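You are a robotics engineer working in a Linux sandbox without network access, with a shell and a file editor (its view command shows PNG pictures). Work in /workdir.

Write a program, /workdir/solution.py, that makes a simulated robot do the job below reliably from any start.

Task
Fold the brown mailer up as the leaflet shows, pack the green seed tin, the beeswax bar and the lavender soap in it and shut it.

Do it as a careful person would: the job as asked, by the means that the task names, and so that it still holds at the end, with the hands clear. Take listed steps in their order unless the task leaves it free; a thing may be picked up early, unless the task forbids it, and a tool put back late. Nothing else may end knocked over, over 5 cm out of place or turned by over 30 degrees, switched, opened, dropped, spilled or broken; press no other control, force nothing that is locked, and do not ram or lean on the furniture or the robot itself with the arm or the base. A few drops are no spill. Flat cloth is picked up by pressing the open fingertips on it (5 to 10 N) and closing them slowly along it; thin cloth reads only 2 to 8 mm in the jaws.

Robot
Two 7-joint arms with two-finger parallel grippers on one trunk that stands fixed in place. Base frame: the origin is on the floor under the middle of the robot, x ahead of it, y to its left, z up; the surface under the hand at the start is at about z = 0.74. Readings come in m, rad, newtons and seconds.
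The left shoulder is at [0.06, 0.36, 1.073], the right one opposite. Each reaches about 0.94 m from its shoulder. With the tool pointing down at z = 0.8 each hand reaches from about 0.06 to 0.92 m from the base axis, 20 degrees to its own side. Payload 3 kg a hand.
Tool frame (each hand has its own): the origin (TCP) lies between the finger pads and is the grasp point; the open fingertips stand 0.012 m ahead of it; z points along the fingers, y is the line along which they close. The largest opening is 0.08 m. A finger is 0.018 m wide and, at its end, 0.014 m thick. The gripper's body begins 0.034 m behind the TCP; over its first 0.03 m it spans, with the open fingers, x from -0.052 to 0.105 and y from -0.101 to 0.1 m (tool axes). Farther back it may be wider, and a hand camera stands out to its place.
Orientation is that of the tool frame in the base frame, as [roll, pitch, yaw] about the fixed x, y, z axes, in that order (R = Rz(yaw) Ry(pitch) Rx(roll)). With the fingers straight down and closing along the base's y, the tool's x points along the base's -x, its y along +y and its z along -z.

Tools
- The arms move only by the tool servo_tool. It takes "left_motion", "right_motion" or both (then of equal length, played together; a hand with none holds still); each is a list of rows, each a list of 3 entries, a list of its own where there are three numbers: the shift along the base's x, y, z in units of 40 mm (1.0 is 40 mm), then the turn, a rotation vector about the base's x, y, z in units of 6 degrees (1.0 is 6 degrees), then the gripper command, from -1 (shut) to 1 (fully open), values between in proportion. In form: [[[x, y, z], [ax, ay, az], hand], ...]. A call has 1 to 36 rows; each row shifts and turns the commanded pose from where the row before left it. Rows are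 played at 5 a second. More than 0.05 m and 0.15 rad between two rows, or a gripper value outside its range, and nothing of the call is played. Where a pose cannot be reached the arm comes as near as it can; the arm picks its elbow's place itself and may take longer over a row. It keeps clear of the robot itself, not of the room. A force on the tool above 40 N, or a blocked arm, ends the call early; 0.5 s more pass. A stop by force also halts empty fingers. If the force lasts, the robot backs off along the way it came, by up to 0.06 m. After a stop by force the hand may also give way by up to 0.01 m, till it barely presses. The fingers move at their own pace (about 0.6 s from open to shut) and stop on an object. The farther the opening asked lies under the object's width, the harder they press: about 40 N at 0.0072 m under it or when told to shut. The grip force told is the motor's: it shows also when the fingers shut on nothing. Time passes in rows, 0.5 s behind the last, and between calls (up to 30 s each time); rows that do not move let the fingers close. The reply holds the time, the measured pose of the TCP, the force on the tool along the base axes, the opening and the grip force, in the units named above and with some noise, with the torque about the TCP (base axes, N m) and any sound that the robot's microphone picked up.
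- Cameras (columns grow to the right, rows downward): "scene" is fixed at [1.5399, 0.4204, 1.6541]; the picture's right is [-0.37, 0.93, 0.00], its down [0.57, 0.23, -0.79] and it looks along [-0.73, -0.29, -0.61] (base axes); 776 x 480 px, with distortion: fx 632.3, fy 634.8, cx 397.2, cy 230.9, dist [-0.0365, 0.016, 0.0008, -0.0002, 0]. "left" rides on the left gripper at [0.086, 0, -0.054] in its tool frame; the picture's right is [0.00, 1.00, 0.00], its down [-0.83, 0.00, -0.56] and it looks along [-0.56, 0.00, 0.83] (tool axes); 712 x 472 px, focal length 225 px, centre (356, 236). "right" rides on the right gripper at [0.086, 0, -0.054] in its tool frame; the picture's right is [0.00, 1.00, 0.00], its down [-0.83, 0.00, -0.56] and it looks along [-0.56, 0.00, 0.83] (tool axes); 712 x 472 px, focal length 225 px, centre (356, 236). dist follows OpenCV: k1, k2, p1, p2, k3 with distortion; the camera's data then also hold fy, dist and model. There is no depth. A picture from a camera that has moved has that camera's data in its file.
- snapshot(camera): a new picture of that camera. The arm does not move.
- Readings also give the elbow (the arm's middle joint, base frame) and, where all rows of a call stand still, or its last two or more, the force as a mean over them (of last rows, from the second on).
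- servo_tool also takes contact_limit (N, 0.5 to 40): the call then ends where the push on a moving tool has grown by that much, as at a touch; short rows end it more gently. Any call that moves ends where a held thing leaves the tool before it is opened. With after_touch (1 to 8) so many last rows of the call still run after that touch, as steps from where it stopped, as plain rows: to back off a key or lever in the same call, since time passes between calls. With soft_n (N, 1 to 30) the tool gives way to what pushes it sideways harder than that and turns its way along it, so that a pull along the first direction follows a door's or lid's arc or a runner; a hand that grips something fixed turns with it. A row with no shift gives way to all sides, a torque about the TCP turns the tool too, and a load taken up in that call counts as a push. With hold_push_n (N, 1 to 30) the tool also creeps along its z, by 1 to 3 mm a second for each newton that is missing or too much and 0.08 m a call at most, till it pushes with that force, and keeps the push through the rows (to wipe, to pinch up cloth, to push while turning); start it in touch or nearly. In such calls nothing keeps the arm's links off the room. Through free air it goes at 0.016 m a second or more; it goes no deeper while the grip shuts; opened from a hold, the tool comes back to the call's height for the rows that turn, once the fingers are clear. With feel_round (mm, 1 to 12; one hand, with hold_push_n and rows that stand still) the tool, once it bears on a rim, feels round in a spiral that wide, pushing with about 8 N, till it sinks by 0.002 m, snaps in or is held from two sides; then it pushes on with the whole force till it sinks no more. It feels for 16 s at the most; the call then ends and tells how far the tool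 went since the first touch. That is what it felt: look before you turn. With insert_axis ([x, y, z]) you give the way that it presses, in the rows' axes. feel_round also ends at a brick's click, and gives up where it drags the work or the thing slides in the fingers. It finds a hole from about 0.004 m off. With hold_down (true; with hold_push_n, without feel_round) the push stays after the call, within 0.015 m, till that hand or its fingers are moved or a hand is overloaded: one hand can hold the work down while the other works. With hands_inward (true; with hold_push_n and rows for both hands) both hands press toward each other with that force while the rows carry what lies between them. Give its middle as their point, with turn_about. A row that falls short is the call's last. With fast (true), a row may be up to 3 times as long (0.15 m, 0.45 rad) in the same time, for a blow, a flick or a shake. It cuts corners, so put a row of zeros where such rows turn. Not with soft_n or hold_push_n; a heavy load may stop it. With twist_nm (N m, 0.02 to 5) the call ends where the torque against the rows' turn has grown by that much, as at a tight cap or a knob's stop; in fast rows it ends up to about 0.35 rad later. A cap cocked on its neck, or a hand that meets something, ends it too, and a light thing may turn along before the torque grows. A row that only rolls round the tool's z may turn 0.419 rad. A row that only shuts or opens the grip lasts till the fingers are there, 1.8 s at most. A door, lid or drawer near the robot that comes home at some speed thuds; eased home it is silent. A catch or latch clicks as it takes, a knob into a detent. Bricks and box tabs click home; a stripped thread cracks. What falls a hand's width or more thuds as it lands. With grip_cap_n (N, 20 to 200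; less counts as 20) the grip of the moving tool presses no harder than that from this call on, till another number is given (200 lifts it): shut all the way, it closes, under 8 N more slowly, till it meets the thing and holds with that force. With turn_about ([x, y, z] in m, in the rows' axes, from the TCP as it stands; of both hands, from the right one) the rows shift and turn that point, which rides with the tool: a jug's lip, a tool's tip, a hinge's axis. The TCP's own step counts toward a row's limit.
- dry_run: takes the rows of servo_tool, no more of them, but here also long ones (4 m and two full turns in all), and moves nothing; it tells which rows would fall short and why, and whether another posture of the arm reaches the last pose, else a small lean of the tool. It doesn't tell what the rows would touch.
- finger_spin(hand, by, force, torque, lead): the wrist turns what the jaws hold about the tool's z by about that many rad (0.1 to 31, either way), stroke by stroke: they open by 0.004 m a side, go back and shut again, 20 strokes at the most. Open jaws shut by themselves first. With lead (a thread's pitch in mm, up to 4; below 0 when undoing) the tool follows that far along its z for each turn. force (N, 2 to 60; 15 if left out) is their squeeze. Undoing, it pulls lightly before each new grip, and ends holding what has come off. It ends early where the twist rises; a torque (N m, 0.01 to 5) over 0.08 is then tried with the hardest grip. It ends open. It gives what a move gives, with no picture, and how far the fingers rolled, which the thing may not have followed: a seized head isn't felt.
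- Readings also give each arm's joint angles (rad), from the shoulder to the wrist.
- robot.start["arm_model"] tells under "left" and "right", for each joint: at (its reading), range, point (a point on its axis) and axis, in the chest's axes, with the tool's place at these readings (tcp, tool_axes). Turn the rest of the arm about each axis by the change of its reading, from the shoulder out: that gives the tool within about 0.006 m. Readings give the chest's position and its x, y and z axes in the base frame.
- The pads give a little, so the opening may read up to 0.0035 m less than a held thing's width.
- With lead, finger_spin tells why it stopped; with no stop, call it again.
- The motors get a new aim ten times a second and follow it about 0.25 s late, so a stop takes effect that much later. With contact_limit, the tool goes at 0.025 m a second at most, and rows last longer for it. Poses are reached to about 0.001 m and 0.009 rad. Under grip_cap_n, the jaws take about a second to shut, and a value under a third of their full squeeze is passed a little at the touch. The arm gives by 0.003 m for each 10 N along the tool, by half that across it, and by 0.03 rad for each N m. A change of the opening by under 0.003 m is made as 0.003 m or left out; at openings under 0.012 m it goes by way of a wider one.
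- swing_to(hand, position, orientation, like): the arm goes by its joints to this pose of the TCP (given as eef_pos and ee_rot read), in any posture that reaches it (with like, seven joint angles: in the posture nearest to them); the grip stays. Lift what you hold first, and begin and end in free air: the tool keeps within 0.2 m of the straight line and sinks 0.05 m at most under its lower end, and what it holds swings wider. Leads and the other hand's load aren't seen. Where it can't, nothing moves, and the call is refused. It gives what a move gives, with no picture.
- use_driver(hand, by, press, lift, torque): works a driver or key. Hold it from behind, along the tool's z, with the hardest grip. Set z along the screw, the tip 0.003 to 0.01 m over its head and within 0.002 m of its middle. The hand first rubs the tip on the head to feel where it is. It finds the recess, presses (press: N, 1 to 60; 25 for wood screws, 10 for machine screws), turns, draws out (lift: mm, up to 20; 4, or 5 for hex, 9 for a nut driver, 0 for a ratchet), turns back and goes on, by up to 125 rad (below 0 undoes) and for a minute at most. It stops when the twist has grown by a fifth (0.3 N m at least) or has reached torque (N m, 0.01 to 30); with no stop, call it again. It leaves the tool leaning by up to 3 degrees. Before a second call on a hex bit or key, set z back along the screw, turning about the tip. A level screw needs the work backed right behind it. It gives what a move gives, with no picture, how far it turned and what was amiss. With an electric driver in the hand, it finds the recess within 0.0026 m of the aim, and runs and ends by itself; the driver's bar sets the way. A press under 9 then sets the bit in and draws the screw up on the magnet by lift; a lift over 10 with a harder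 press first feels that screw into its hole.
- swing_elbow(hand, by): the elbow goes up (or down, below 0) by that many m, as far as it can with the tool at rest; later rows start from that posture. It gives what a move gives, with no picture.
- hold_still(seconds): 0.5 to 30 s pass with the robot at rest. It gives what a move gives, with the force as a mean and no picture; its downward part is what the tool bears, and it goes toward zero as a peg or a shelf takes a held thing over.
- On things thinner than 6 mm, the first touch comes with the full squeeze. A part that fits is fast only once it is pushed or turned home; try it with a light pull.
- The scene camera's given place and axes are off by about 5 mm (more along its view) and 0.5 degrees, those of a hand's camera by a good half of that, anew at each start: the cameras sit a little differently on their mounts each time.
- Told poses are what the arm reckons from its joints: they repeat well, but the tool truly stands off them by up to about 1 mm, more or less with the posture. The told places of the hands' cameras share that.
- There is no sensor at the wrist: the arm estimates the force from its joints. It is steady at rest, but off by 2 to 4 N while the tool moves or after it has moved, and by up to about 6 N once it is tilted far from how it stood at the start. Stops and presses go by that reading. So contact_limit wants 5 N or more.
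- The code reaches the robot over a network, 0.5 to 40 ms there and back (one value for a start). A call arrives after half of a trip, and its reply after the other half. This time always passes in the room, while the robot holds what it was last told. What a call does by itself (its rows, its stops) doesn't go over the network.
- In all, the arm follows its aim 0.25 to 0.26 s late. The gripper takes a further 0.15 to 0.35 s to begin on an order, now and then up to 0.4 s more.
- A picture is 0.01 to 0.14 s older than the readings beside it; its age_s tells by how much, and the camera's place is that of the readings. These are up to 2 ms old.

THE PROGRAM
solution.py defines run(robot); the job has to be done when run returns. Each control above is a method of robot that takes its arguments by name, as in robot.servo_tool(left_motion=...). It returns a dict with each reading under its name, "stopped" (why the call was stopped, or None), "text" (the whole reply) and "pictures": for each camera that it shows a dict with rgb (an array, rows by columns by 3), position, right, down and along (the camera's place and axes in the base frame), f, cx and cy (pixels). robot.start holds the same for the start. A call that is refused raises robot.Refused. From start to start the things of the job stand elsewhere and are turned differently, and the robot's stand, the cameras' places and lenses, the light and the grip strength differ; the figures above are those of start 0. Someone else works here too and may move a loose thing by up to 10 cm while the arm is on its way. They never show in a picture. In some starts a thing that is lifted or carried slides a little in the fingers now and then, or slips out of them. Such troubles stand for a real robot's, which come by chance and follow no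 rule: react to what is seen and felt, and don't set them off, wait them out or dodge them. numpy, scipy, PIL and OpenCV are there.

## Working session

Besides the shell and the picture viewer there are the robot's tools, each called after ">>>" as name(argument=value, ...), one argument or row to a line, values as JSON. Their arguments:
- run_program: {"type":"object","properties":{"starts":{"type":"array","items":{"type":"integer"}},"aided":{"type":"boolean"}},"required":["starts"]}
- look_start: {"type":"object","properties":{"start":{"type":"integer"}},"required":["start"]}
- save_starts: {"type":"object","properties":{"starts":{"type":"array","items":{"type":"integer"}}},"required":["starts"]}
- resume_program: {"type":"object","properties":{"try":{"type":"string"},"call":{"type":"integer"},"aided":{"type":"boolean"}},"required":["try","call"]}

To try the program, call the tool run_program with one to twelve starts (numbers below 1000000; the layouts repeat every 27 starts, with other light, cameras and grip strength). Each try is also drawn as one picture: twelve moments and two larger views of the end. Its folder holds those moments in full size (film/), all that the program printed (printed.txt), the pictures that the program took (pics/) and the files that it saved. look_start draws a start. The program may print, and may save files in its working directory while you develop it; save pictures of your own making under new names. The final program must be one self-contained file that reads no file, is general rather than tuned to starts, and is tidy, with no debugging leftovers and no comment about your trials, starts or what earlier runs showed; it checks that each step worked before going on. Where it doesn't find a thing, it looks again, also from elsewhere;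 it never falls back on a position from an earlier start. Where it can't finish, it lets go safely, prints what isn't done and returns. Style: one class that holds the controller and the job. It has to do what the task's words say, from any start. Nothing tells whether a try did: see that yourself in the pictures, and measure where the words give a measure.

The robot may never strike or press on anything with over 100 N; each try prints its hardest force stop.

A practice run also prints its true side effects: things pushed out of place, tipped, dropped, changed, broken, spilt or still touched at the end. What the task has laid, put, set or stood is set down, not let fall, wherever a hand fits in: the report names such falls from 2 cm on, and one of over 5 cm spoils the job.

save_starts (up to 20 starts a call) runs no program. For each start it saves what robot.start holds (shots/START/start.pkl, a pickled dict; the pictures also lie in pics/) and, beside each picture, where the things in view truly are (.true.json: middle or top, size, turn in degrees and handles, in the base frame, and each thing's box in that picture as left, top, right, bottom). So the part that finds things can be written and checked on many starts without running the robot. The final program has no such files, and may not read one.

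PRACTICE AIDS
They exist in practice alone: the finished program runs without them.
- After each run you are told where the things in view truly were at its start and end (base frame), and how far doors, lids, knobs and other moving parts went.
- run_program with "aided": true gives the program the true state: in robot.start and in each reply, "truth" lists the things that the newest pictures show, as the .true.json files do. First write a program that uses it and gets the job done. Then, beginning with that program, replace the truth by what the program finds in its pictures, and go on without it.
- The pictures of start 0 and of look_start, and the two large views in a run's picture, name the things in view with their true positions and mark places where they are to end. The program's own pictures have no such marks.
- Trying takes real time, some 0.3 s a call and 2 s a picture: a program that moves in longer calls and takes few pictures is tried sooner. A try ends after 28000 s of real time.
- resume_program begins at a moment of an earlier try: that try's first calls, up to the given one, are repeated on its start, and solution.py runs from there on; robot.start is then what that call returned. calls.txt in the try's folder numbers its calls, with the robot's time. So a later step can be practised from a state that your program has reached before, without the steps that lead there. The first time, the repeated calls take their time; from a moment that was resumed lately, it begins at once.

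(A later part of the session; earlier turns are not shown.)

```bash
cd /workdir && cat src/a_head.py src/b_core.py
```

```text
"""Fold a roll-end mailer from its flat blank, pack three goods in it and shut it.

Lengths are in mm and angles in degrees. World points use the base's x and y, with z counted from the
table. Mailer points lie about the middle of its floor: x along the creases of the front and back
walls, y toward the lid. A pose is the place of the fingertips, the tool's axes and, if given, the
opening of the jaws.
"""
import contextlib
import itertools
import re
from functools import partial

import cv2
import numpy as np
from scipy.linalg import block_diag
from scipy.optimize import least_squares
from scipy.spatial.transform import Rotation

HANDS = ("left", "right")
OTHER = {"left": "right", "right": "left"}
SIDE = {"left": 1, "right": -1}
TABLE = 740.0
TIP = 12.6
UP = np.array([0.0, 0.0, 1.0])

# The arms: modified Denavit-Hartenberg rows, the sense of each reading, and where they stand.
LINKS = ((0, 0, 0), (0, 0, -90), (0, 316, 90), (82.5, 0, 90), (-82.5, 384, -90), (0, 0, 90), (88, 0, 90))
SENSE = {"left": np.array([-1, 1, -1, -1, -1, -1, -1]), "right": np.array([1, 1, 1, -1, 1, -1, 1])}
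SHOULDER = {"left": np.array([60, 360, 1073 - TABLE]), "right": np.array([60, -360, 1073 - TABLE])}
WRIST = 207 + TIP
STIFFNESS = 2.6  # newtons for each mm by which a hand is held off its aim
ARM = 17  # of an arm's spheres, so many cover its links and the rest its hand

# The leaflet's width, depth and height, and the height reckoned for anything else in the way.
LEAFLET = (420, 153, 265)
CLUTTER = 130

# The goods' length, width and height; which chroma differs from the table's, by how much, and from what height up.
GOODS = {
    "green seed tin": ((61, 43, 17), 0, -0.24, 10),
    "lavender soap": ((62, 40, 18), 1, -0.27, 0),
    "beeswax bar": ((66, 34, 17), 1, 0.27, 0),
}

# In the order of packing: the side of the mailer, and the x at which each is let go and comes to rest.
PLACES = {"lavender soap": (-1, -30, -47.5), "green seed tin": (1, 30, 46), "beeswax bar": (0, -1.5, -1.5)}

CW, C0, W0, ST, PW, DW, OUT = 6, 0.12, 0.7, 0.8, 2, 0.3, 0.5
IN, TX = 3, 1
BASE, UN, PR, RR, IT, LOST = 0.3, 3, 0.05, 3, 12, 52

# The point about which the flat blank needs least room to turn.
PIVOT = np.array([0.0, 37.0, 3.0])

# Outlines that have to stay clear: of the finished box, with the side flaps out, and with all flaps out.
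BOX = [(x, y, z) for x in (-96, 0, 96) for y, z in ((-55, 0), (55, 0), (125, 200))]
FLAPS = BOX + [(x, y, 0) for x in (-217, -150, 150, 217) for y in (-50, 0, 50)]
BLANK = FLAPS + [(x, y, 0) for x in (-135, -70, 0, 70, 135) for y in (-109, 120, 190, 260)]

# The orthophoto of the table: its cell size and the world place of every cell.
CELL = 4.0
GRID = np.stack(np.meshgrid(np.arange(100, 1150, CELL), np.arange(-650, 850, CELL), indexing="ij"), -1)
PLANE = np.dstack([GRID, np.zeros(GRID.shape[:2])])


def sin(degrees):
    return np.sin(np.radians(degrees))


def cos(degrees):
    return np.cos(np.radians(degrees))


def wrap(degrees):
    return (degrees + 180) % 360 - 180


def bearing(vector):
    return np.degrees(np.arctan2(vector[1], vector[0]))


def turn(x=0.0, y=0.0, z=0.0):
    """The matrix of a rotation vector."""
    return cv2.Rodrigues(np.radians([x, y, z], dtype=float))[0]


def turn_between(start, end):
    """The rotation vector that takes one set of axes to another."""
    return Rotation.from_matrix(end @ start.T).as_rotvec(degrees=True)


def down(camera, lean_y=0.0, lean_x=0.0):
    """Tool axes with the fingers down, the camera toward a bearing and the wrist leaning to +y and +x."""
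    c, s = cos(camera), sin(camera)
    return turn(y=lean_x) @ turn(x=-lean_y) @ np.array([[c, s, 0], [s, -c, 0], [0, 0, -1.0]])


def raised(pose, height):
    return (pose[0] + height * UP, *pose[1:])


def sides_of(outline):
    """The sides of a convex outline: start, way along, way out and length."""
    corners = np.c_[outline, np.zeros(len(outline))]
    for start, end in zip(corners, np.roll(corners, -1, 0)):
        length = np.linalg.norm(end - start)
        out = np.cross(end - start, UP) / length
        yield start, (end - start) / length, out * np.sign(out @ (start - corners.mean(0))), length


def rim_of(outline):
    """Points along both faces of a panel's rim, points a millimetre farther along, and points just beside the rim."""
    rim = []
    for (start, along, out, length), face in itertools.product(sides_of(outline), (0, 3)):
        count = int(length / 18) + 1
        for point in start + np.outer(np.arange(count) + 0.5, along) * length / count:
            rim.append((point + face * UP, point + face * UP + along, point + np.clip(face, 0.1, 2.9) * UP + 0.8 * out))
    return np.swapaxes(rim, 0, 1)


def cut_panels():
    """The blank's panels, parents first: name -> (parent, point on the crease, way out of it, outline)."""
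    def across(half):
        return half + [(-x, y) for x, y in half[::-1]]

    def along(half):
        return half + [(x, -y) for x, y in half[::-1]]

    panels = {
        "floor": (None, None, None, across([(93.3, -51.5), (93.3, 51.5)])),
        "front": ("floor", (0, -51.5), (0, -1), across([(90, -51.5), (90, -108.7)])),
        "back": ("floor", (0, 51.5), (0, 1), across([(90, 51.5), (90, 109.5)])),
        "lid": ("back", (0, 109.5), (0, 1), across([(82, 109.5), (82, 209.1)])),
        "tuck": ("lid", (0, 209.1), (0, 1), across([(81, 209.1), (81, 235), (74, 252), (58, 260.5)])),
    }
    ear = [(90, 54.2), (133, 54.2), (137, 58.2), (137, 90.8), (112, 104.9), (90, 106.5)]
    wing = [(82, 112.5), (90, 114), (98, 117), (106, 123), (114, 131), (123, 143), (130.5, 155), (130.5, 187), (82, 202)]
    for side in (1, -1):
        for name, parent, outline in (
                ("front ear", "front", [(x, -y) for x, y in ear]),
                ("back ear", "back", ear),
                ("outer", "floor", along([(93.3, 52.7), (151.3, 52.7)])),
                ("top", ("outer", side), along([(151.3, 48.5), (158.2, 48.5)])),
                ("inner", ("top", side), along([(158.2, 48.5), (214.6, 45.6)])),
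                ("wing", "lid", wing)):
            outline = [(side * x, y) for x, y in outline]
            panels[name, side] = (parent, (outline[0][0], 0), (side, 0), outline)
    return panels


PANELS = cut_panels()
CREASES = list(PANELS)[1:]
RIMS = {name: rim_of(panel[3]) for name, panel in PANELS.items()}
BOUNDS = {name: np.array([(*out[:2], out @ start) for start, _, out, _ in sides_of(panel[3])]) for name, panel in PANELS.items()}


class MailerJob:
    def __init__(self, robot):
        self.robot = robot
        self.reply = robot.start
        self.limits = np.array(robot.start["arm_model"]["left"]["range"]).T
        self.aim = {hand: self.pose(hand) for hand in HANDS}
        self.gap = {hand: self.opening(hand) for hand in HANDS}
        self.mounts = {camera: np.zeros(6) for camera in ("scene",) + HANDS}
        self.wood = {camera: np.zeros(3) for camera in self.mounts}
        self.state = np.zeros(3 + len(CREASES))
        self.goods = {}
        self.locked = set()
        self.clicks = 0
        self.held = self.pressing = self.work_place = self.certainty = None
        self.leaflet = self.support = self.bare = self.siding = None
        self.clutter = np.full(GRID.shape[:2], np.inf)

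    # ------------------------------------------------------------------ readings

    def heed(self, reply):
        """Count the clicks that the robot has heard, and keep the readings of a reply that has any."""
        self.clicks += bool(re.search("heard:.*click", reply["text"]))
        if "left_eef_pos" in reply:
            self.reply = reply
        return reply

    def pose(self, hand):
        axes = Rotation.from_euler("xyz", self.reply[hand + "_ee_rot"]).as_matrix()
        return np.array(self.reply[hand + "_eef_pos"]) * 1000 - TABLE * UP + TIP * axes[:, 2], axes

    def joints(self, hand):
        return np.array(self.reply[hand + "_joint angles"])

    def opening(self, hand):
        return self.reply[hand + "_finger_gap"] * 1000

    @property
    def centre(self):
        return np.array([*self.state[:2], 0.0])

    @property
    def yaw(self):
        return self.state[2]

    def angle(self, crease):
        return self.state[3 + CREASES.index(crease)]

    def expect(self, angles):
        for crease, angle in angles.items():
            self.state[3 + CREASES.index(crease)] = angle

    def world(self, pose):
        """A pose given about the mailer, in the world."""
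        spin = turn(z=self.yaw)
        return (self.centre + spin @ pose[0], spin @ pose[1], *pose[2:])

    def local(self, point):
        return (point - self.centre) @ turn(z=self.yaw)

    def footprint(self, shift=0):
        return self.stencil([panel[3] for panel in PANELS.values()], self.centre + shift, self.yaw)

    def folded(self):
        """For each panel, the turn and shift that take it from the flat blank to its place in the world."""
        places = {"floor": (turn(z=self.yaw), self.centre)}
        for crease, angle in zip(CREASES, self.state[3:]):
            parent, point, way, _ = PANELS[crease]
            spin, shift = places[parent]
            fold, point = turn(way[1] * angle, -way[0] * angle), np.array([*point, 1.5])
            places[crease] = spin @ fold, shift + spin @ (point - fold @ point)
        return places

    def rims(self):
        return np.hstack([RIMS[name] @ spin.T + shift for name, (spin, shift) in self.folded().items()])

    def card_points(self):
        """World points along the rims of all panels."""
        return np.vstack([RIMS[name][0, RIMS[name][0, :, 2] > 0] @ spin.T + shift for name, (spin, shift) in self.folded().items()])

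    # ------------------------------------------------------------------ the arms' shape

    @staticmethod
    def chain(hand, joints):
        """The frames of the seven links and of the fingertips."""
        frame = np.eye(4)
        frame[:3, 3] = SHOULDER[hand]
        frames = []
        for (a, d, twist), angle in zip(LINKS, SENSE[hand] * joints + (0, 0, 0, 0, 0, np.pi, 0)):
            c, s, ct, st = np.cos(angle), np.sin(angle), 1 - abs(twist) / 90, twist / 90
            frame = frame @ [[c, -s, 0, a], [s * ct, c * ct, -st, -st * d], [s * st, c * st, ct, ct * d], [0, 0, 0, 1]]
            frames.append(frame)
        return np.array(frames + [frame @ [[-1, 0, 0, 0], [0, -1, 0, 0], [0, 0, 1, WRIST], [0, 0, 0, 1]]])

    @staticmethod
    def hand_spheres(gap=0.0):
        """Spheres (x, y, z, radius) about the fingertips that cover fingers, gripper, camera and wrist."""
        body = [(0, y, z, 22) for y in np.linspace(-80, 80, 7) for z in (-68, -100)]
        fingers = [(0, side * (gap / 2 + radius * 0.85), z, radius)
                   for side in (-1, 1) for z, radius in ((-8, 8), (-21, 10), (-36, 13))]
        camera = [(95, 0, -80, 21), (60, 0, -98, 12), (-42, -8, -62, 11), (-42, 8, -62, 11), (-42, 0, -82, 13)]
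        return np.array(body + fingers + camera + [(0, 0, z, 45) for z in (-150, -190, -230, -265)])

    def hand_at(self, tip, axes, gap=0.0):
        balls = self.hand_spheres(gap)
        return np.c_[tip + balls[:, :3] @ axes.T, balls[:, 3]]

    def spheres(self, hand, joints, gap=0.0):
        """World spheres that cover a whole arm; the left arm is the right one's mirror image."""
        side = 1 if hand == "right" else -1
        frames = self.chain(hand, joints)
        links = {
            2: [(0, 0, z, 62) for z in (-220, -165, -110, -50)],
            3: [(0, 0, z, 62) for z in (-60, 0, 60)],
            4: [(0, 0, z, 60) for z in (-310, -260, -210)] + [(0, side * 78, z, 35) for z in (-200, -150, -100, -50)]
               + [(0, side * 75, 0, 52)],
            5: [(0, 0, 0, 52), (45, 20, 0, 52)],
            7: self.hand_spheres(gap),
        }
        return np.vstack([np.c_[np.array(balls)[:, :3] @ frames[link, :3, :3].T + frames[link, :3, 3], np.array(balls)[:, 3]]
                          for link, balls in links.items()])

    def solve(self, hand, pose, joints, rounds=40):
        """Joints that reach a pose by least steps, as the robot's own controller takes them, and the miss."""
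        for _ in range(rounds):
            frames = self.chain(hand, joints)
            tip = frames[7, :3, 3]
            error = np.r_[pose[0] - tip, 3.5 * turn_between(frames[7, :3, :3], pose[1])]
            miss = np.linalg.norm(error)
            if miss < 0.5:
                break
            axes = frames[:7, :3, 2] * SENSE[hand][:, None]
            rates = np.c_[np.cross(axes, tip - frames[:7, :3, 3]), 200 * axes].T
            step = rates.T @ np.linalg.solve(rates @ rates.T + 100 * np.eye(6), error * min(1, 80 / miss))
            joints = np.clip(joints + step, *self.limits)
        return joints, miss

    @staticmethod
    def spare_reach(hand, tips, axes):
        """How much farther from the shoulder the wrist could be with the fingertips at these places."""
        wrist = tips - WRIST * axes[:, 2] - SHOULDER[hand]
        along = wrist @ axes[:, 2]
        across = np.linalg.norm(wrist - along[..., None] * axes[:, 2], axis=-1)
        return 719 - np.hypot(along, across - 88)

    def room(self, points, but=()):
        """How far world points are from the leaflet, the clutter and the loose goods."""
        room = np.maximum(self.at(self.clutter, points), points[..., 2] - CLUTTER)
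        if self.leaflet:
            width, depth, height = LEAFLET
            x, y, z = np.moveaxis((points - self.leaflet[0]) @ turn(z=self.leaflet[1]), -1, 0)
            face = (z * depth - y * height) / np.hypot(depth, height)
            room = np.minimum(room, np.max([np.abs(x) - width / 2, face, z - height, y - depth - 50], 0))
        for name, (centre, yaw) in self.goods.items():
            if name not in (*but, self.held):
                beyond = np.abs((points - centre) @ turn(z=yaw)) - np.multiply(GOODS[name][0], (0.5, 0.5, 1))
                room = np.minimum(room, np.linalg.norm(beyond.clip(0), axis=-1))
        return room

    def hand_room(self, tips, axes, gap=0.0, but=()):
        """The room round a hand with its fingertips at each of these places."""
        balls = self.hand_spheres(gap)
        return (self.room(np.asarray(tips)[..., None, :] + balls[:, :3] @ axes.T, but) - balls[:, 3]).min(-1)

    @staticmethod
    def apart(these, those):
        """For each of these spheres, its distance from the nearest of those."""
        return (np.linalg.norm(these[:, None, :3] - those[:, :3], axis=2) - those[:, 3]).min(1) - these[:, 3]

    def fixtures(self, hand):
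        """Spheres over both shoulders' columns, the other shoulder and the mailer."""
        columns = [(*SHOULDER[side][:2], z, 70) for side in HANDS for z in (20, 100, 180)] + [(*SHOULDER[OTHER[hand]], 90)]
        card = self.card_points()
        return np.vstack([columns, np.c_[card, np.full(len(card), 4)]])

    def surroundings(self, hand):
        other = OTHER[hand]
        return np.vstack([self.spheres(other, self.joints(other), self.gap[other]), self.fixtures(hand)])

    def clearance(self, balls, around):
        """How far an arm, beyond its shoulder, is from anything else, and its forearm from folding onto it."""
        others = np.minimum(self.apart(balls, around), np.minimum(self.room(balls[:, :3]), balls[:, 2]) - balls[:, 3])
        return min(others[2:].min(), 2 * (self.apart(balls[10:15], balls[:3]).min() - 48))

    @staticmethod
    def narrow(room):
        return max(0, 50 - room) ** 2 / 10

    def follow(self, hand, joints, way, around):
        """What it costs to servo through poses from these joints, and the arm's spheres at each of them."""
        path, misses = [], []
        for pose in way:
            joints, miss = self.solve(hand, pose, joints, 15)
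            path.append(joints)
            misses.append(miss)
        path, shapes = np.array(path), np.array([self.spheres(hand, joints, self.gap[hand]) for joints in path])
        free, inward, stretch = np.abs(path[:, None] - self.limits).min(), max(0, -path[:, 2].min()), max(0, 1.05 - path[:, 3].min())
        room = min(self.clearance(balls[:ARM], around) for balls in shapes)
        return 30 * max(misses) + max(0, 28 - 100 * free) ** 2 / 8 + 80 * inward ** 2 + 500 * stretch ** 2 + self.narrow(room), shapes

    def postures(self, hand, way, around):
        """Postures in which to begin a way, the plainest first: cost, joints and the spheres along the way."""
        heading = np.radians(bearing(way[0][0] - SHOULDER[hand])) * SENSE[hand][0]
        for wrist, swivel in itertools.product((0, 2, -2), (0, 0.7, -0.7, 1.4)):
            seed = np.array([heading - 0.8 * swivel, 0.3 + 0.4 * abs(swivel), swivel, 1.9, wrist, 0.9, 0])
            seed[6] = np.radians(bearing(way[0][1][:, 0] @ self.chain(hand, seed)[7, :3, :3])) * SENSE[hand][6]
            seed[6] = np.clip((seed[6] - self.limits[:, 6].mean() + np.pi) % (2 * np.pi) - np.pi + self.limits[:, 6].mean(), *self.limits[:, 6])
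            joints, _ = self.solve(hand, way[0], seed)
            cost, shapes = self.follow(hand, joints, way, around)
            cost += 8 * abs(swivel) + 3 * abs(wrist) + np.abs(joints - self.joints(hand)).max()
            yield cost, joints, shapes

    def effort(self, hand, way):
        """The cost of a way in its best posture, with the other arm out of the way."""
        return min(option[0] for option in self.postures(hand, way, self.fixtures(hand)))

    def posture(self, hand, way, partner=()):
        """The cost and the joints of the best posture for a way that leaves room for the other hand's coming one."""
        other = OTHER[hand]
        partners = list(self.postures(other, partner, self.fixtures(other))) if partner else []
        options = []
        for cost, joints, mine in self.postures(hand, way, self.fixtures(hand) if partner else self.surroundings(hand)):
            cost += min([more + self.narrow(min(self.apart(np.vstack(these[:, :ARM]), np.vstack(those)).min()
                                                for these, those in ((mine, theirs), (theirs, mine))))
                         for more, _, theirs in partners], default=0)
            options.append((cost, joints))
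            if cost < 8:
                break
        return min(options, key=lambda option: option[0])

    # ------------------------------------------------------------------ moving

    def move(self, left=(), right=(), step=30.0, sweep=7.0, retries=2, **options):
        """Servo through world poses, both hands in time. Returns why the robot stopped early, if it did."""
        ways = {hand: way for hand, way in zip(HANDS, (left, right)) if len(way)}
        rows, heading = {hand: [] for hand in ways}, []
        for index in range(max(map(len, ways.values()))):
            legs = {}
            for hand, way in ways.items():
                (was, were), (tip, axes, *gap) = self.aim[hand], way[min(index, len(way) - 1)]
                legs[hand] = tip - was - TIP * (axes - were)[:, 2], turn_between(were, axes)
                self.aim[hand], self.gap[hand] = (np.array(tip, float), axes), gap[0] if gap else self.gap[hand]
            size = max(max(np.linalg.norm(shift) / step, np.linalg.norm(spin) / sweep) for shift, spin in legs.values())
            count = int(size + 0.999) or 1
            heading += [index] * count
            for hand, (shift, spin) in legs.items():
                rows[hand] += [[(shift / count / 40).tolist(), (spin / count / 6).tolist(), min(self.gap[hand] / 40 - 1, 1)]] * count
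        for first in range(0, len(heading), 36):
            self.heed(self.robot.servo_tool(**{hand + "_motion": rows[hand][first:first + 36] for hand in rows}, **options))
            stop, aims = self.reply["stopped"], dict(self.aim)
            if not stop and "out of reach" in self.reply["text"]:
                self.aim.update({hand: self.pose(hand) for hand in ways})
                if max(np.linalg.norm(self.aim[hand][0] - aims[hand][0]) for hand in ways) > 6:
                    raise ValueError("a pose is out of reach")
                break
            if not stop:
                continue
            touched = "as much as was asked" in stop or "left the tool" in stop
            self.aim.update({hand: self.pose(hand) for hand in (ways if touched else HANDS)})
            if touched:
                return stop
            snagged = re.search(rf"row (\d+) \({self.pressing} hand\)", stop)
            if not snagged or not retries:
                raise RuntimeError(stop)
            if self.pressing not in ways:
                self.go(self.pressing, aims[self.pressing], step=4, retries=0)
            index = heading[min(first + int(snagged[1]), len(heading)) - 1]
            return self.move(left[index:] or left[-1:], right[index:] or right[-1:], step, sweep, retries - 1, **options)
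        for hand in ways:
            if np.linalg.norm(self.pose(hand)[0] - self.aim[hand][0]) > 16:
                raise RuntimeError(f"the {hand} hand is held back")
        return None

    def go(self, hand, *way, **options):
        return self.move(**{hand: way}, **options)

    def work(self, hand, *way, **options):
        """Servo through poses given about the mailer."""
        return self.go(hand, *map(self.world, way), **options)

    def shift(self, hand, by=(0, 0, 0), back=0.0, **options):
        """Move a hand by a world vector and back along its fingers."""
        tip, axes = self.aim[hand]
        return self.go(hand, (tip + by - back * axes[:, 2], axes), **options)

    def rise(self, hand, height):
        """Go straight up, or as far up as the arm can."""
            return self.shift(hand, height * UP, step=18)

    def grip(self, hand, gap, force=200):
        self.go(hand, (*self.aim[hand], gap), grip_cap_n=force)

    def wait(self, seconds):
        if self.heed(self.robot.hold_still(seconds=seconds))["stopped"]:
            raise RuntimeError(self.reply["stopped"])

    def press(self, hand, force, axes=None):
        """Press the fingertips straight down on flat card, by aiming so far under it that the arm gives."""
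        tip, were = self.aim[hand]
        self.pressing = hand
        for _ in range(2):
            level = min(self.pose(hand)[0][2], 5.5)
            self.go(hand, (np.array([*tip[:2], level - force / STIFFNESS]), were if axes is None else axes), step=4, sweep=3)
        if self.pose(hand)[0][2] > 10:
            raise RuntimeError(f"the {hand} hand is not pressing on flat card")

    def lift_off(self, height):
        """Raise the hand that presses on the card."""
        tip, axes = self.aim[self.pressing]
        self.go(self.pressing, (np.array([*tip[:2], 10]), axes), (np.array([*tip[:2], 10 + height]), axes), step=12)
        self.pressing = None

    def let_go(self, hand, gap=30, back=50):
        """Open and draw back; shutting the jaws there tells whether the card has clung to a finger."""
        tip, axes = self.aim[hand]
        for _ in range(4):
            self.grip(hand, gap)
            self.go(hand, *[(tip - distance * axes[:, 2], axes) for distance in (4, 10, 18, 28, back)], step=16)
            self.grip(hand, 0, 20)
            if self.opening(hand) < 1.2:
                return
            self.go(hand, (tip, axes), step=8, contact_limit=8)
        raise RuntimeError(f"the card clings to the {hand} hand")

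    def routes(self, hand, way, partner=()):
        """Free swings to the first of these world poses, in the posture that suits them all: both ends, and the joints."""
        around = self.surroundings(hand)
        goal = self.posture(hand, way, partner)[1]

        def room_at(joints):
            return self.clearance(self.spheres(hand, joints, self.gap[hand]), around)

        def climb(pose, joints, height):
            path, strain, rise = [joints], 0, max(0, height - pose[0][2])
            for _ in range(int(rise / 20)):
                joints, miss = self.solve(hand, raised(pose, 20), joints)
                if miss > 1:
                    break
                strain = max(strain, np.abs(joints - path[-1]).max() - 0.14)
                pose = raised(pose, 20)
                path.append(joints)
            return pose[:2], path[-1], path[:0:-2], strain

        least, others = min(0, room_at(self.joints(hand))), []
        for heights in ((0, 0), (150, 0), (150, 150), (260, 0), (0, 260), (260, 260), (350, 350), (450, 450)):
            ends, (start, end), climbs, strains = zip(*map(climb, (self.aim[hand], way[0]), (self.joints(hand), goal), heights))
            swing = np.linspace(start, end, 14)[1:-1]
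            room = min(map(room_at, itertools.chain(swing, *climbs)))
            tips, line = np.array([self.chain(hand, joints)[7, :3, 3] for joints in swing]), np.linspace(ends[0][0], ends[1][0], 20)
            if tips[:, 2].min() < line[:, 2].min() - 35 or np.linalg.norm(tips[:, None] - line, axis=2).min(1).max() > 180:
                room = min(room, line[:, 2].min() - 50 - LEAFLET[2])  # the robot will find a way of its own
            if room >= 25 and not any(strains):
                yield ends, end
            elif room >= least:
                others.append((100 * sum(strains) - min(room, 25), ends, end))
        yield from (route[1:] for route in sorted(others, key=lambda route: route[0]))

    def travel(self, hand, *way, partner=(), yielding=False):
        """Swing to the first of these world poses. Where no way is free, the other hand yields if it is idle."""
        for (start, (tip, axes)), joints in self.routes(hand, way, partner):
            try:
                if np.linalg.norm(start[0] - self.aim[hand][0]) > 1:
                    self.go(hand, start, step=40)
                self.heed(self.robot.swing_to(hand=hand, position=((tip - TIP * axes[:, 2] + TABLE * UP) / 1000).tolist(),
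                                              orientation=Rotation.from_matrix(axes).as_euler("xyz").tolist(), like=joints.tolist()))
            except (ValueError, self.robot.Refused):
                continue
            if self.reply["stopped"]:
                raise RuntimeError(self.reply["stopped"])
            self.aim[hand] = self.pose(hand)
            if np.linalg.norm(tip - way[0][0]) > 1 or way[0][2:] not in ((), (self.gap[hand],)):
                self.go(hand, way[0], step=40)
            return
        other = OTHER[hand]
        if yielding or self.aim[other][0][2] < 200:
            raise RuntimeError(f"no free way for the {hand} hand")
        self.travel(other, (np.array([420, 480 * SIDE[other], 400]), down(110 * SIDE[other])), yielding=True)
        self.travel(hand, *way, partner=partner, yielding=True)

    def come(self, hand, *way, partner=()):
        """Travel to the first of these poses about the mailer."""
        self.travel(hand, *map(self.world, way), partner=[self.world(pose) for pose in partner])

    def park(self, *hands, wide=False):
        """Take hands up and aside: with their cameras on the mailer, or out of the other's way."""
        for hand in sorted(hands, key=lambda hand: (self.aim[hand][0][2] > 300, -self.aim[hand][0][2])):
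            side = SIDE[hand]
            y = side * max(side * self.centre[1] + 200, 350 if wide else -np.inf)
            tip, axes = np.array([np.clip(self.centre[0] - 60, 440, 520), y, 315]), down(110 * side, 18 * side)
            if np.linalg.norm(tip - self.aim[hand][0]) > 40 or np.linalg.norm(turn_between(self.aim[hand][1], axes)) > 10:
                self.travel(hand, (tip, axes))
```

```bash
cd /workdir && cat src/c_see.py src/d_track.py
```

```text
    # ------------------------------------------------------------------ pictures

    def view(self, camera, picture):
        """A picture as two log chromas and log brightness, with its camera; the arms are blanked out."""
        light = np.log(cv2.GaussianBlur(picture["rgb"].astype(np.float32), (0, 0), 0.6) + 6)
        red, green, blue = cv2.split(light)
        view = {
            "camera": camera,
            "tone": cv2.merge([red - green, green - blue, green]),
            "place": np.array(picture["position"]) * 1000 - TABLE * UP,
            "axes": np.array([picture["right"], picture["down"], picture["along"]], float),
            "focal": np.array([picture["f"], picture.get("fy", picture["f"])]),
            "centre": np.array([picture["cx"], picture["cy"]]) - 0.5,
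            "dist": picture.get("dist", (0, 0, 0, 0, 0)),
        }
        place, axes = self.eye(view)
        arms = np.zeros(green.shape, np.uint8)
        ring = np.c_[cos(np.arange(0, 360, 30)), sin(np.arange(0, 360, 30))]
        for *middle, radius in np.vstack([self.spheres(hand, self.joints(hand), self.opening(hand)) for hand in HANDS]):
            ray, radius = middle - place, radius + 4
            depth = np.linalg.norm(ray)
            if ray @ axes[2] > radius:
                across = np.linalg.svd(ray[None])[2][1:] * radius / np.sqrt(1 - (radius / depth) ** 2)
                cv2.fillConvexPoly(arms, np.int32(self.project(view, middle + ring @ across)), 1)
        view["tone"][arms > 0] = np.nan
        return view

    def snap(self, *cameras):
        return [self.view(camera, self.heed(self.robot.snapshot(camera=camera))["pictures"][camera]) for camera in cameras]

    def eye(self, view):
        """Where the camera of a view truly stands and how it is turned, by its calibrated mount."""
        mount = self.mounts[view["camera"]]
        return view["place"] + mount[:3] @ view["axes"], turn(*mount[3:]) @ view["axes"]

    def project(self, view, points):
        place, axes = self.eye(view)
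        local = (points - place) @ axes.T
        x, y = np.moveaxis(local[..., :2] / np.maximum(local[..., 2:], 1e-3), -1, 0).clip(-3, 3)
        k1, k2, p1, p2, k3 = view["dist"]
        r = x * x + y * y
        radial = 1 + r * (k1 + r * (k2 + r * k3))
        bent = [x * radial + 2 * p1 * x * y + p2 * (r + 2 * x * x), y * radial + 2 * p2 * x * y + p1 * (r + 2 * y * y)]
        return np.stack(bent, -1) * view["focal"] + view["centre"]

    def scale(self, view, points):
        """Pixels per mm at world points."""
        place, axes = self.eye(view)
        return view["focal"][0] / np.maximum((points - place) @ axes[2], 20)[..., None]

    @staticmethod
    def sample(view, pixels):
        """The tones at a two-dimensional array of pixels; NaN outside the picture."""
        return cv2.remap(view["tone"], pixels.astype(np.float32), None, cv2.INTER_LINEAR, borderValue=(np.nan,) * 3)

    def plan_view(self, view, height=0.0):
        """The view laid flat on the level plane at this height."""
        return self.sample(view, self.project(view, PLANE + height * UP))

    @staticmethod
    def stencil(shapes, centre, yaw, shape=GRID.shape[:2], origin=GRID[0, 0]):
        """The cells that these outlines cover when they lie at centre, turned by yaw."""
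        mask = np.zeros(shape, np.uint8)
        for outline in shapes:
            cells = (np.array(outline, float) @ turn(z=yaw)[:2, :2].T + centre[:2] - origin) / CELL
            cv2.fillPoly(mask, [np.round(cells[:, ::-1] * 16).astype(np.int32)], 1, shift=4)
        return mask > 0

    @staticmethod
    def distance_to(mask):
        return cv2.distanceTransform((~mask).astype(np.uint8), cv2.DIST_L2, 5) * CELL

    @staticmethod
    def at(field, points):
        """The values of an orthophoto map at world points."""
        cells = np.round((points[..., :2] - GRID[0, 0]) / CELL).astype(int).clip(0, np.array(field.shape[:2]) - 1)
        return field[cells[..., 0], cells[..., 1]]

    @staticmethod
    def oblong(length, width, y=0.0):
        return [(sx * length / 2, y + sy * width / 2) for sx, sy in ((1, 1), (-1, 1), (-1, -1), (1, -1))]

    def match(self, layers, yaws, allowed):
        """The best place and turn of a pattern. Each layer is a map with the outlines it should fill and avoid."""
        reach = max(np.abs(outline).max() for _, inside, _ in layers for outline in inside) * 1.42
        half = int(reach / CELL)
        frame = dict(shape=(2 * half + 1,) * 2, origin=-half * CELL)
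        best = (-np.inf, None, None)
        for yaw in yaws:
            score = 0
            for field, inside, without in layers:
                kernel = self.stencil(inside, np.zeros(2), yaw, **frame) & ~self.stencil(without, np.zeros(2), yaw, **frame)
                score += cv2.filter2D(np.float32(field), -1, np.float32(kernel / kernel.sum()), borderType=cv2.BORDER_CONSTANT)
            cell = np.unravel_index(np.where(allowed, score, -9).argmax(), score.shape)
            if score[cell] / len(layers) > best[0]:
                best = (score[cell] / len(layers), np.append(GRID[cell], 0.0), yaw)
        return best

    # ------------------------------------------------------------------ the table and what stands on it

    def find_blank(self, views):
        """Search the whole table for the flat blank, which is lighter and yellower than the wood."""
        middle = np.linalg.norm(GRID - (600, 80), axis=2) < 350
        card, told = np.zeros((2, *GRID.shape[:2]))
        for view in views:
            tone = self.plan_view(view)
            brown = np.linalg.norm(tone[..., :2] - (0.2, 0.27), axis=2) < 0.17
            if (brown & middle).sum() > 1000:
                tan = (tone[..., 1] - tone[..., 0]) / 0.2 + tone[..., 2] / 0.8
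                card += np.where(brown, (2 * (tan - np.percentile(tan[brown & middle], 30)) - 0.5).clip(0, 1), 0)
                told += np.where(brown, 1, 0.2 * np.isfinite(tan))
        card /= np.maximum(told, 0.2)
        outlines = [panel[3] for panel in PANELS.values()]
        grown = [np.add(outline, shift) for outline in outlines for shift in self.oblong(36, 36)]
        score, centre, yaw = self.match([(card, outlines, []), (1 - card, grown, outlines)], range(-180, 180, 3),
                                        np.linalg.norm(GRID, axis=2) < 1000)
        if score < 0.62:
            return False
        self.state[:3] = *centre[:2], yaw
        return True

    def map_table(self, views):
        """Find the table top, the leaflet and whatever else stands on it."""
        blank = self.distance_to(self.footprint())
        around = (blank > 10) & (blank < 70)
        tones = [self.plan_view(view) for view in views]
        for camera in self.wood:
            seen = np.vstack([tone[around] for view, tone in zip(views, tones) if view["camera"] == camera])
            self.wood[camera] = np.nanmedian(seen, 0) if np.isfinite(seen).any() else self.wood[camera]
        tones = np.array([cv2.GaussianBlur(tone, (3, 3), 0) - self.wood[view["camera"]] for view, tone in zip(views, tones)])
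        wood = (np.abs(tones[..., :2]).max(-1) < 0.09) & (np.abs(tones[..., 2] + 0.15) < 0.65)
        self.bare = self.share(wood, tones)
        clear, top = (cv2.morphologyEx(np.uint8((wood.sum(0) >= 2) & (self.bare > least) | (blank < 8)), cv2.MORPH_OPEN, np.ones((7, 7), np.uint8))
                      for least in (0.4, 0.7))
        parts = cv2.connectedComponents(top)[1]
        top = (parts == self.at(parts, self.centre)) & (blank > 10)
        broad = np.outer(*[counts > 0.2 * counts.max() for counts in (top.sum(1), top.sum(0))])
        cells = np.argwhere(top & broad)[:, ::-1].astype(np.int32)
        table = cv2.fillConvexPoly(np.zeros(top.shape, np.uint8), cv2.convexHull(cells), 1) > 0
        self.support = self.distance_to(~table)
        self.find_leaflet(views, (blank < 350) & table)
        return table & (clear == 0)

    def map_clutter(self, covered):
        """Whatever covers the table is clutter, unless it is one of the goods or the leaflet hides it."""
        width = LEAFLET[0] / 2
        for name, (centre, yaw) in self.goods.items():
            covered &= ~self.stencil([self.oblong(*np.add(GOODS[name][0][:2], 44))], centre, yaw)
        if self.leaflet:
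            covered &= ~self.stencil([[(-width - 20, -25), (width + 20, -25), (width + 500, 400), (-width - 500, 400)]], *self.leaflet)
        covered = cv2.morphologyEx(np.uint8(covered & (self.support > 12)), cv2.MORPH_OPEN, np.ones((7, 7), np.uint8))
        self.clutter = self.distance_to(covered > 0)

    def find_leaflet(self, views, allowed):
        """Match the leaflet's white border along its foot, sides and top; it leans away from its foot."""
        def white(height):
            tones = np.array([self.plan_view(view, height) - self.wood[view["camera"]] for view in views])
            return self.share(self.pale(tones), tones)

        width, depth, height = LEAFLET
        foot, waist, head = white(6), white(height / 3), white(height - 10)
        inner, outer = ([self.oblong(width + more, 10, depth / 3)] for more in (-20, 40))
        sheet = [self.oblong(width, 10, depth / 3)]
        layers = [(foot, [self.oblong(width, 8, 5)], []), (1 - foot, [self.oblong(width, 12, -10)], []),
                  (self.bare, [self.oblong(width, 12, -12)], []), (head, [self.oblong(width, 8, depth - 8)], []),
                  (waist, sheet, inner), (1 - waist, outer, [self.oblong(width + 8, 14, depth / 3)])]
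        score, centre, yaw = self.match(layers, range(-180, 180, 2), allowed)
        self.leaflet = (centre, yaw) if score > 0.55 else None

    @staticmethod
    def share(test, tones):
        """Of the views that show each cell, the share in which it passes a test."""
        return test.sum(0) / np.maximum(np.isfinite(tones[..., 0]).sum(0), 1)

    @staticmethod
    def pale(tones):
        return (tones[..., 0] + tones[..., 1] < -0.22) & (tones[..., 2] > 0.15)

    @staticmethod
    def coloured(tones, name):
        """Where tones, taken against the table's, have the colour of one of the goods."""
        _, chroma, least, _ = GOODS[name]
        strength = tones[..., chroma] / least
        return (strength > 1) & (np.abs(tones[..., 1 - chroma]) < 0.15 + 0.12 * strength) & (tones[..., 2] > -1.2)

    def find_good(self, name, views, allowed):
        """Search these views for one of the goods: its colour, in its shape, amid table or card."""
        length, width, height = GOODS[name][0]
        tones = np.array([self.plan_view(view, height) - self.wood[view["camera"]] for view in views])
        whole = self.oblong(length, width)
        band = [self.oblong(26, width + 4)] if name == "beeswax bar" else []
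        layers = [(self.share(self.coloured(tones, name), tones), [whole], band)] * 2
        layers += [(self.share(np.abs(tones[..., :2]).max(-1) < 0.13, tones),
                    [self.oblong(length + 44, width + 44)], [self.oblong(length + 20, width + 20)])]
        if band:
            layers += [(self.share(self.pale(tones), tones), [self.oblong(18, width - 8)], [])]
        score, centre, yaw = self.match(layers, range(0, 180, 6), allowed)
        return (centre, yaw) if score > 0.55 else None

    def fit_good(self, name, views, centre, yaw):
        """Fit the outline of one of the goods, a block with rounded edges, to its colour; None where it is not there."""
        (length, width, height), *_, foot = GOODS[name]
        corners = np.array([(*corner, z) for corner in self.oblong(length - 2 * RR, width - 2 * RR) for z in (foot + RR, height - RR)])
        ways = np.array([cos(np.arange(0, 360, 15)), sin(np.arange(0, 360, 15))])
        seen = []
        for view in views:
            body, near = (self.project(view, (corners * grown) @ turn(z=yaw).T + centre) for grown in (1, (1.6, 1.9, 1)))
            shape = view["tone"].shape[:2]
            if near.min() < -20 or (near.max(0) > np.add(shape[::-1], 20)).any():
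                continue
            body, near = (cv2.fillConvexPoly(np.zeros(shape, np.uint8), cv2.convexHull(np.int32(hull)), 1) for hull in (body, near))
            blobs = cv2.connectedComponents(cv2.medianBlur(near & self.coloured(view["tone"] - self.wood[view["camera"]], name), 3))[1]
            mask = (blobs > 0) & (np.bincount(blobs.ravel(), body.ravel()) > 0.02 * body.sum())[blobs]
            if mask.sum() > 0.09 * near.sum():
                seen.append((view, (np.argwhere(mask)[:, ::-1] @ ways).max(0)))
        if not seen:
            return None

        def misses(place):
            body = corners @ turn(z=place[2]).T + (*place[:2], centre[2])
            return np.concatenate([(self.project(view, body) @ ways + RR * self.scale(view, body)).max(0) - extent for view, extent in seen])

        fit = least_squares(misses, (*centre[:2], yaw), loss="soft_l1")
        return np.array([*fit.x[:2], centre[2]]), fit.x[2]

    # ------------------------------------------------------------------ following the mailer

    def in_sight(self, view, points):
        """Which of these world points the card does not hide from a camera."""
        eye = self.eye(view)[0]
        clear = np.ones(len(points), bool)
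        for name, (spin, shift) in self.folded().items():
            start, end = (points - shift) @ spin, (eye - shift) @ spin
            share = ((3 * (end[2] > 1.5) - start[:, 2]) / (end[2] - start[:, 2]))[:, None]
            hit = start[:, :2] + share * (end[:2] - start[:, :2])
            clear &= (np.abs(share[:, 0] - 0.5) > 0.5) | (hit @ BOUNDS[name][:, :2].T > BOUNDS[name][:, 2]).any(1)
        return clear

    def outline(self, view, points, ahead):
        """Where edges lie in a view: pixels, pixels per mm along them, their normals and pixels per mm across."""
        pixels = self.project(view, points)
        along = self.project(view, ahead) - pixels
        normals = along[..., ::-1] * (1, -1) / (np.linalg.norm(along, axis=-1, keepdims=True) + 1e-9)
        return pixels, along, normals, self.scale(view, points)

    def contrast(self, view, pixels, step):
        """How clearly, from 0 to 1, a view shows a change across these pixels; NaN where it shows nothing."""
        change = (self.sample(view, pixels + step) - self.sample(view, pixels - step)) ** 2 @ np.float32([CW, CW, 1])
        return change / (change + C0 ** 2)

    def fit(self, views, unsure, scales, learn=False):
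        """Draw the model's edges onto those in the views, given how unsure its place and then its creases are.

        With learn, the cameras' mounts are fitted too, against what all earlier views have told of them.
        """
        unknowns = [(self.state, index) for index in range(len(unsure))]
        unknowns += list(itertools.product(self.mounts.values(), range(6))) * learn
        stiffness = block_diag(np.diag(1 / np.square(unsure)), *[self.certainty] * learn)
        moved = np.zeros(len(unknowns))
        offsets, taps = np.linspace(-3, 3, 25), np.linspace(-6, 6, 5)
        for scale in scales:
            points, ahead, beside = self.rims()
            seen = [self.in_sight(view, beside) for view in views]
            lines = [self.outline(view, points[mask], ahead[mask]) for view, mask in zip(views, seen)]
            profiles, widths, rates = [], [], []
            for view, (pixels, along, normals, size) in zip(views, lines):
                width = np.hypot(scale * size, W0)
                grid = pixels[:, None, None] + (normals * width)[:, None, None] * offsets[:, None, None] + along[:, None, None] * taps[:, None]
                step = (normals * np.maximum(ST, width / 3))[:, None]
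                profiles.append(self.contrast(view, grid.reshape(len(grid), -1, 2), step).reshape(grid.shape[:3]).mean(2))
                widths.append(width[:, 0])
            for array, index in unknowns:
                array[index] += 0.1
                nudged = self.rims()[0]
                rates.append(np.concatenate([((self.project(view, nudged[mask]) - line[0]) * line[2]).sum(1)
                                             for view, mask, line in zip(views, seen, lines)]) / 0.1)
                array[index] -= 0.1
            profiles, rates = np.vstack(profiles), np.array(rates).T / np.concatenate(widths)[:, None]
            shown = np.isfinite(profiles).all(1)
            profiles, rates, change = profiles[shown] ** PW, rates[shown], np.zeros(len(unknowns))
            for _ in range(IT):
                pull = profiles * np.exp(-(offsets - (rates @ change)[:, None]) ** 2 / 2)
                trust = DW / (pull.sum(1) + OUT)
                spread = np.linalg.inv((rates.T * trust * pull.sum(1)) @ rates + stiffness)
                change = spread @ (rates.T @ (trust * (pull @ offsets)) - stiffness @ moved)
            moved += change
            for (array, index), amount in zip(unknowns, change):
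                array[index] += amount
        if learn:
            self.certainty = np.linalg.inv(spread[len(unsure):, len(unsure):])

    def calibrate(self, views):
        """Find how the cameras sit on their mounts, from their views of the flat blank."""
        self.mounts = {camera: np.zeros(6) for camera in self.mounts}
        self.certainty = np.diag(1 / np.repeat([5, 0.5, 3, 0.3, 3, 0.3], 3) ** 2)
        self.fit(views, (20, 20, 20), (8, 5, 3, 2, 1, 0.6, 0.6), learn=True)

    def agreement(self, views, scale, shifts=np.zeros((1, 3)), every=1):
        """How well the model's edges lie on edges of plain surfaces in the views, for each of these shifts of the mailer."""
        points, ahead, beside = self.rims()[:, ::every]
        score = np.zeros(len(shifts))
        for view in views:
            seen = self.in_sight(view, beside)
            if seen.any():
                pixels, _, normals, size = self.outline(view, points[seen] + shifts[:, None], ahead[seen] + shifts[:, None])
                step = normals * np.hypot(scale * size, 1)
                inward = np.sign(((self.project(view, points[seen]) - self.project(view, beside[seen])) * normals).sum(2, keepdims=True))
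                within = self.contrast(view, pixels + inward * (2 * step + IN * size * normals), step)
                score += np.nansum(self.contrast(view, pixels, step) - np.fmax(TX * within, BASE), 1)
        return score * every

    def search(self, views, reach, swing, step):
        """The likeliest places and turns of the mailer, within so many mm and degrees of what is expected."""
        steps = np.arange(-reach, reach + 1, step)
        shifts = np.array([(x, y, 0.0) for x in steps for y in steps if np.hypot(x, y) <= reach + step])
        expected, found = self.state.copy(), []
        for by in np.arange(-swing, swing + 1, step / 2):
            self.state[2] = expected[2] + by
            scores = self.agreement(views, 0.7 * step, shifts, step - 1)
            found += [(scores[index], np.append(expected[:2] + shifts[index, :2], self.yaw)) for index in np.argsort(-scores)[:3]]
        self.state[:] = expected
        places = []
        for _, place in sorted(found, key=lambda option: -option[0]):
            if all(np.linalg.norm((place - other) * (1, 1, 2)) > 2.5 * step for other in places):
                places.append(place)
        return places[:2]

    def track(self, views, creases):
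        """Fit the model to these views from several guesses, and keep the best fit."""
        expected, places, fits = self.state.copy(), [], []
        unsure = [15, 15, 15] + [0.05 if crease in self.locked else 10 if crease in creases else UN for crease in CREASES]
        for place in [expected[:3], *self.search(views, 24, 8, 4), *self.search(views, 128, 40, 8)]:
            self.state[:] = *place, *expected[3:]
            self.fit(views, unsure[:3], (3, 1.5))
            if any(np.abs(self.state[:3] - other).max() < 1 for other in places):
                continue
            places.append(self.state[:3].copy())
            for crease in creases:
                was, scores = self.angle(crease), {}
                for angle in [was] if crease in self.locked else range(-32, 141, 4):
                    self.expect({crease: angle})
                    scores[angle] = self.agreement(views, 2)[0] - PR * min(abs(angle - was), 40)
                self.expect({crease: max(scores, key=scores.get)})
            self.fit(views, unsure, (2, 1, 0.6))
            fits.append((self.agreement(views, 0.8)[0], self.state.copy()))
        self.fits = fits
        score, self.state[:] = max(fits, key=lambda fit: fit[0])
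        if score < LOST:
            self.state[:] = expected
            raise RuntimeError("the mailer is not to be made out")
        self.fit(views, unsure, (0.6, 0.6), learn=True)

    def look(self, *creases):
        """Fit the mailer's place and creases to new pictures; the creases named may be far from what is expected."""
        self.track(self.snap("scene", *HANDS), creases)

    def look_from(self, x, y, apart, camera):
        """New views, with both hands high on either side of a place."""
        self.move(*[[(np.array([x, y + apart * SIDE[hand], 330]), down(camera * SIDE[hand]))] for hand in HANDS], step=40)
        return self.snap("scene", *HANDS)

    def seek_good(self, name, views):
        """Search the table for one of the goods, in these views and then from other places."""
        for lookout in (None, (420, 0, 200, 135), (640, 50, 180, 45), (400, 50, 330, 90), (380, 0, 180, 40)):
            if lookout:
                if min(tip[2] for tip, _ in self.aim.values()) < 320:
                    self.park(*HANDS)
                views = self.look_from(*lookout)
            found = self.find_good(name, views, self.support > 0)
            found = found and self.fit_good(name, views, *found)
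            if found:
                return found
        raise RuntimeError(f"the {name} is not to be seen")

    def look_at_good(self, name, hand):
        """Find one of the goods again. Returns how far its ends have moved, or the hand in search of it."""
        (was, were), tip = self.goods[name], self.aim[hand][0]
        views = self.snap(hand)
        seen = self.fit_good(name, views, was, were)
        if not seen or np.linalg.norm(seen[0] - was) > 8:
            seen = self.seek_good(name, views + self.snap("scene", OTHER[hand]))
        self.goods[name] = seen[0], were + wrap(2 * (seen[1] - were)) / 2
        return np.linalg.norm(seen[0] - was) + 30 * abs(sin(seen[1] - were)) + np.linalg.norm(self.aim[hand][0] - tip)
```

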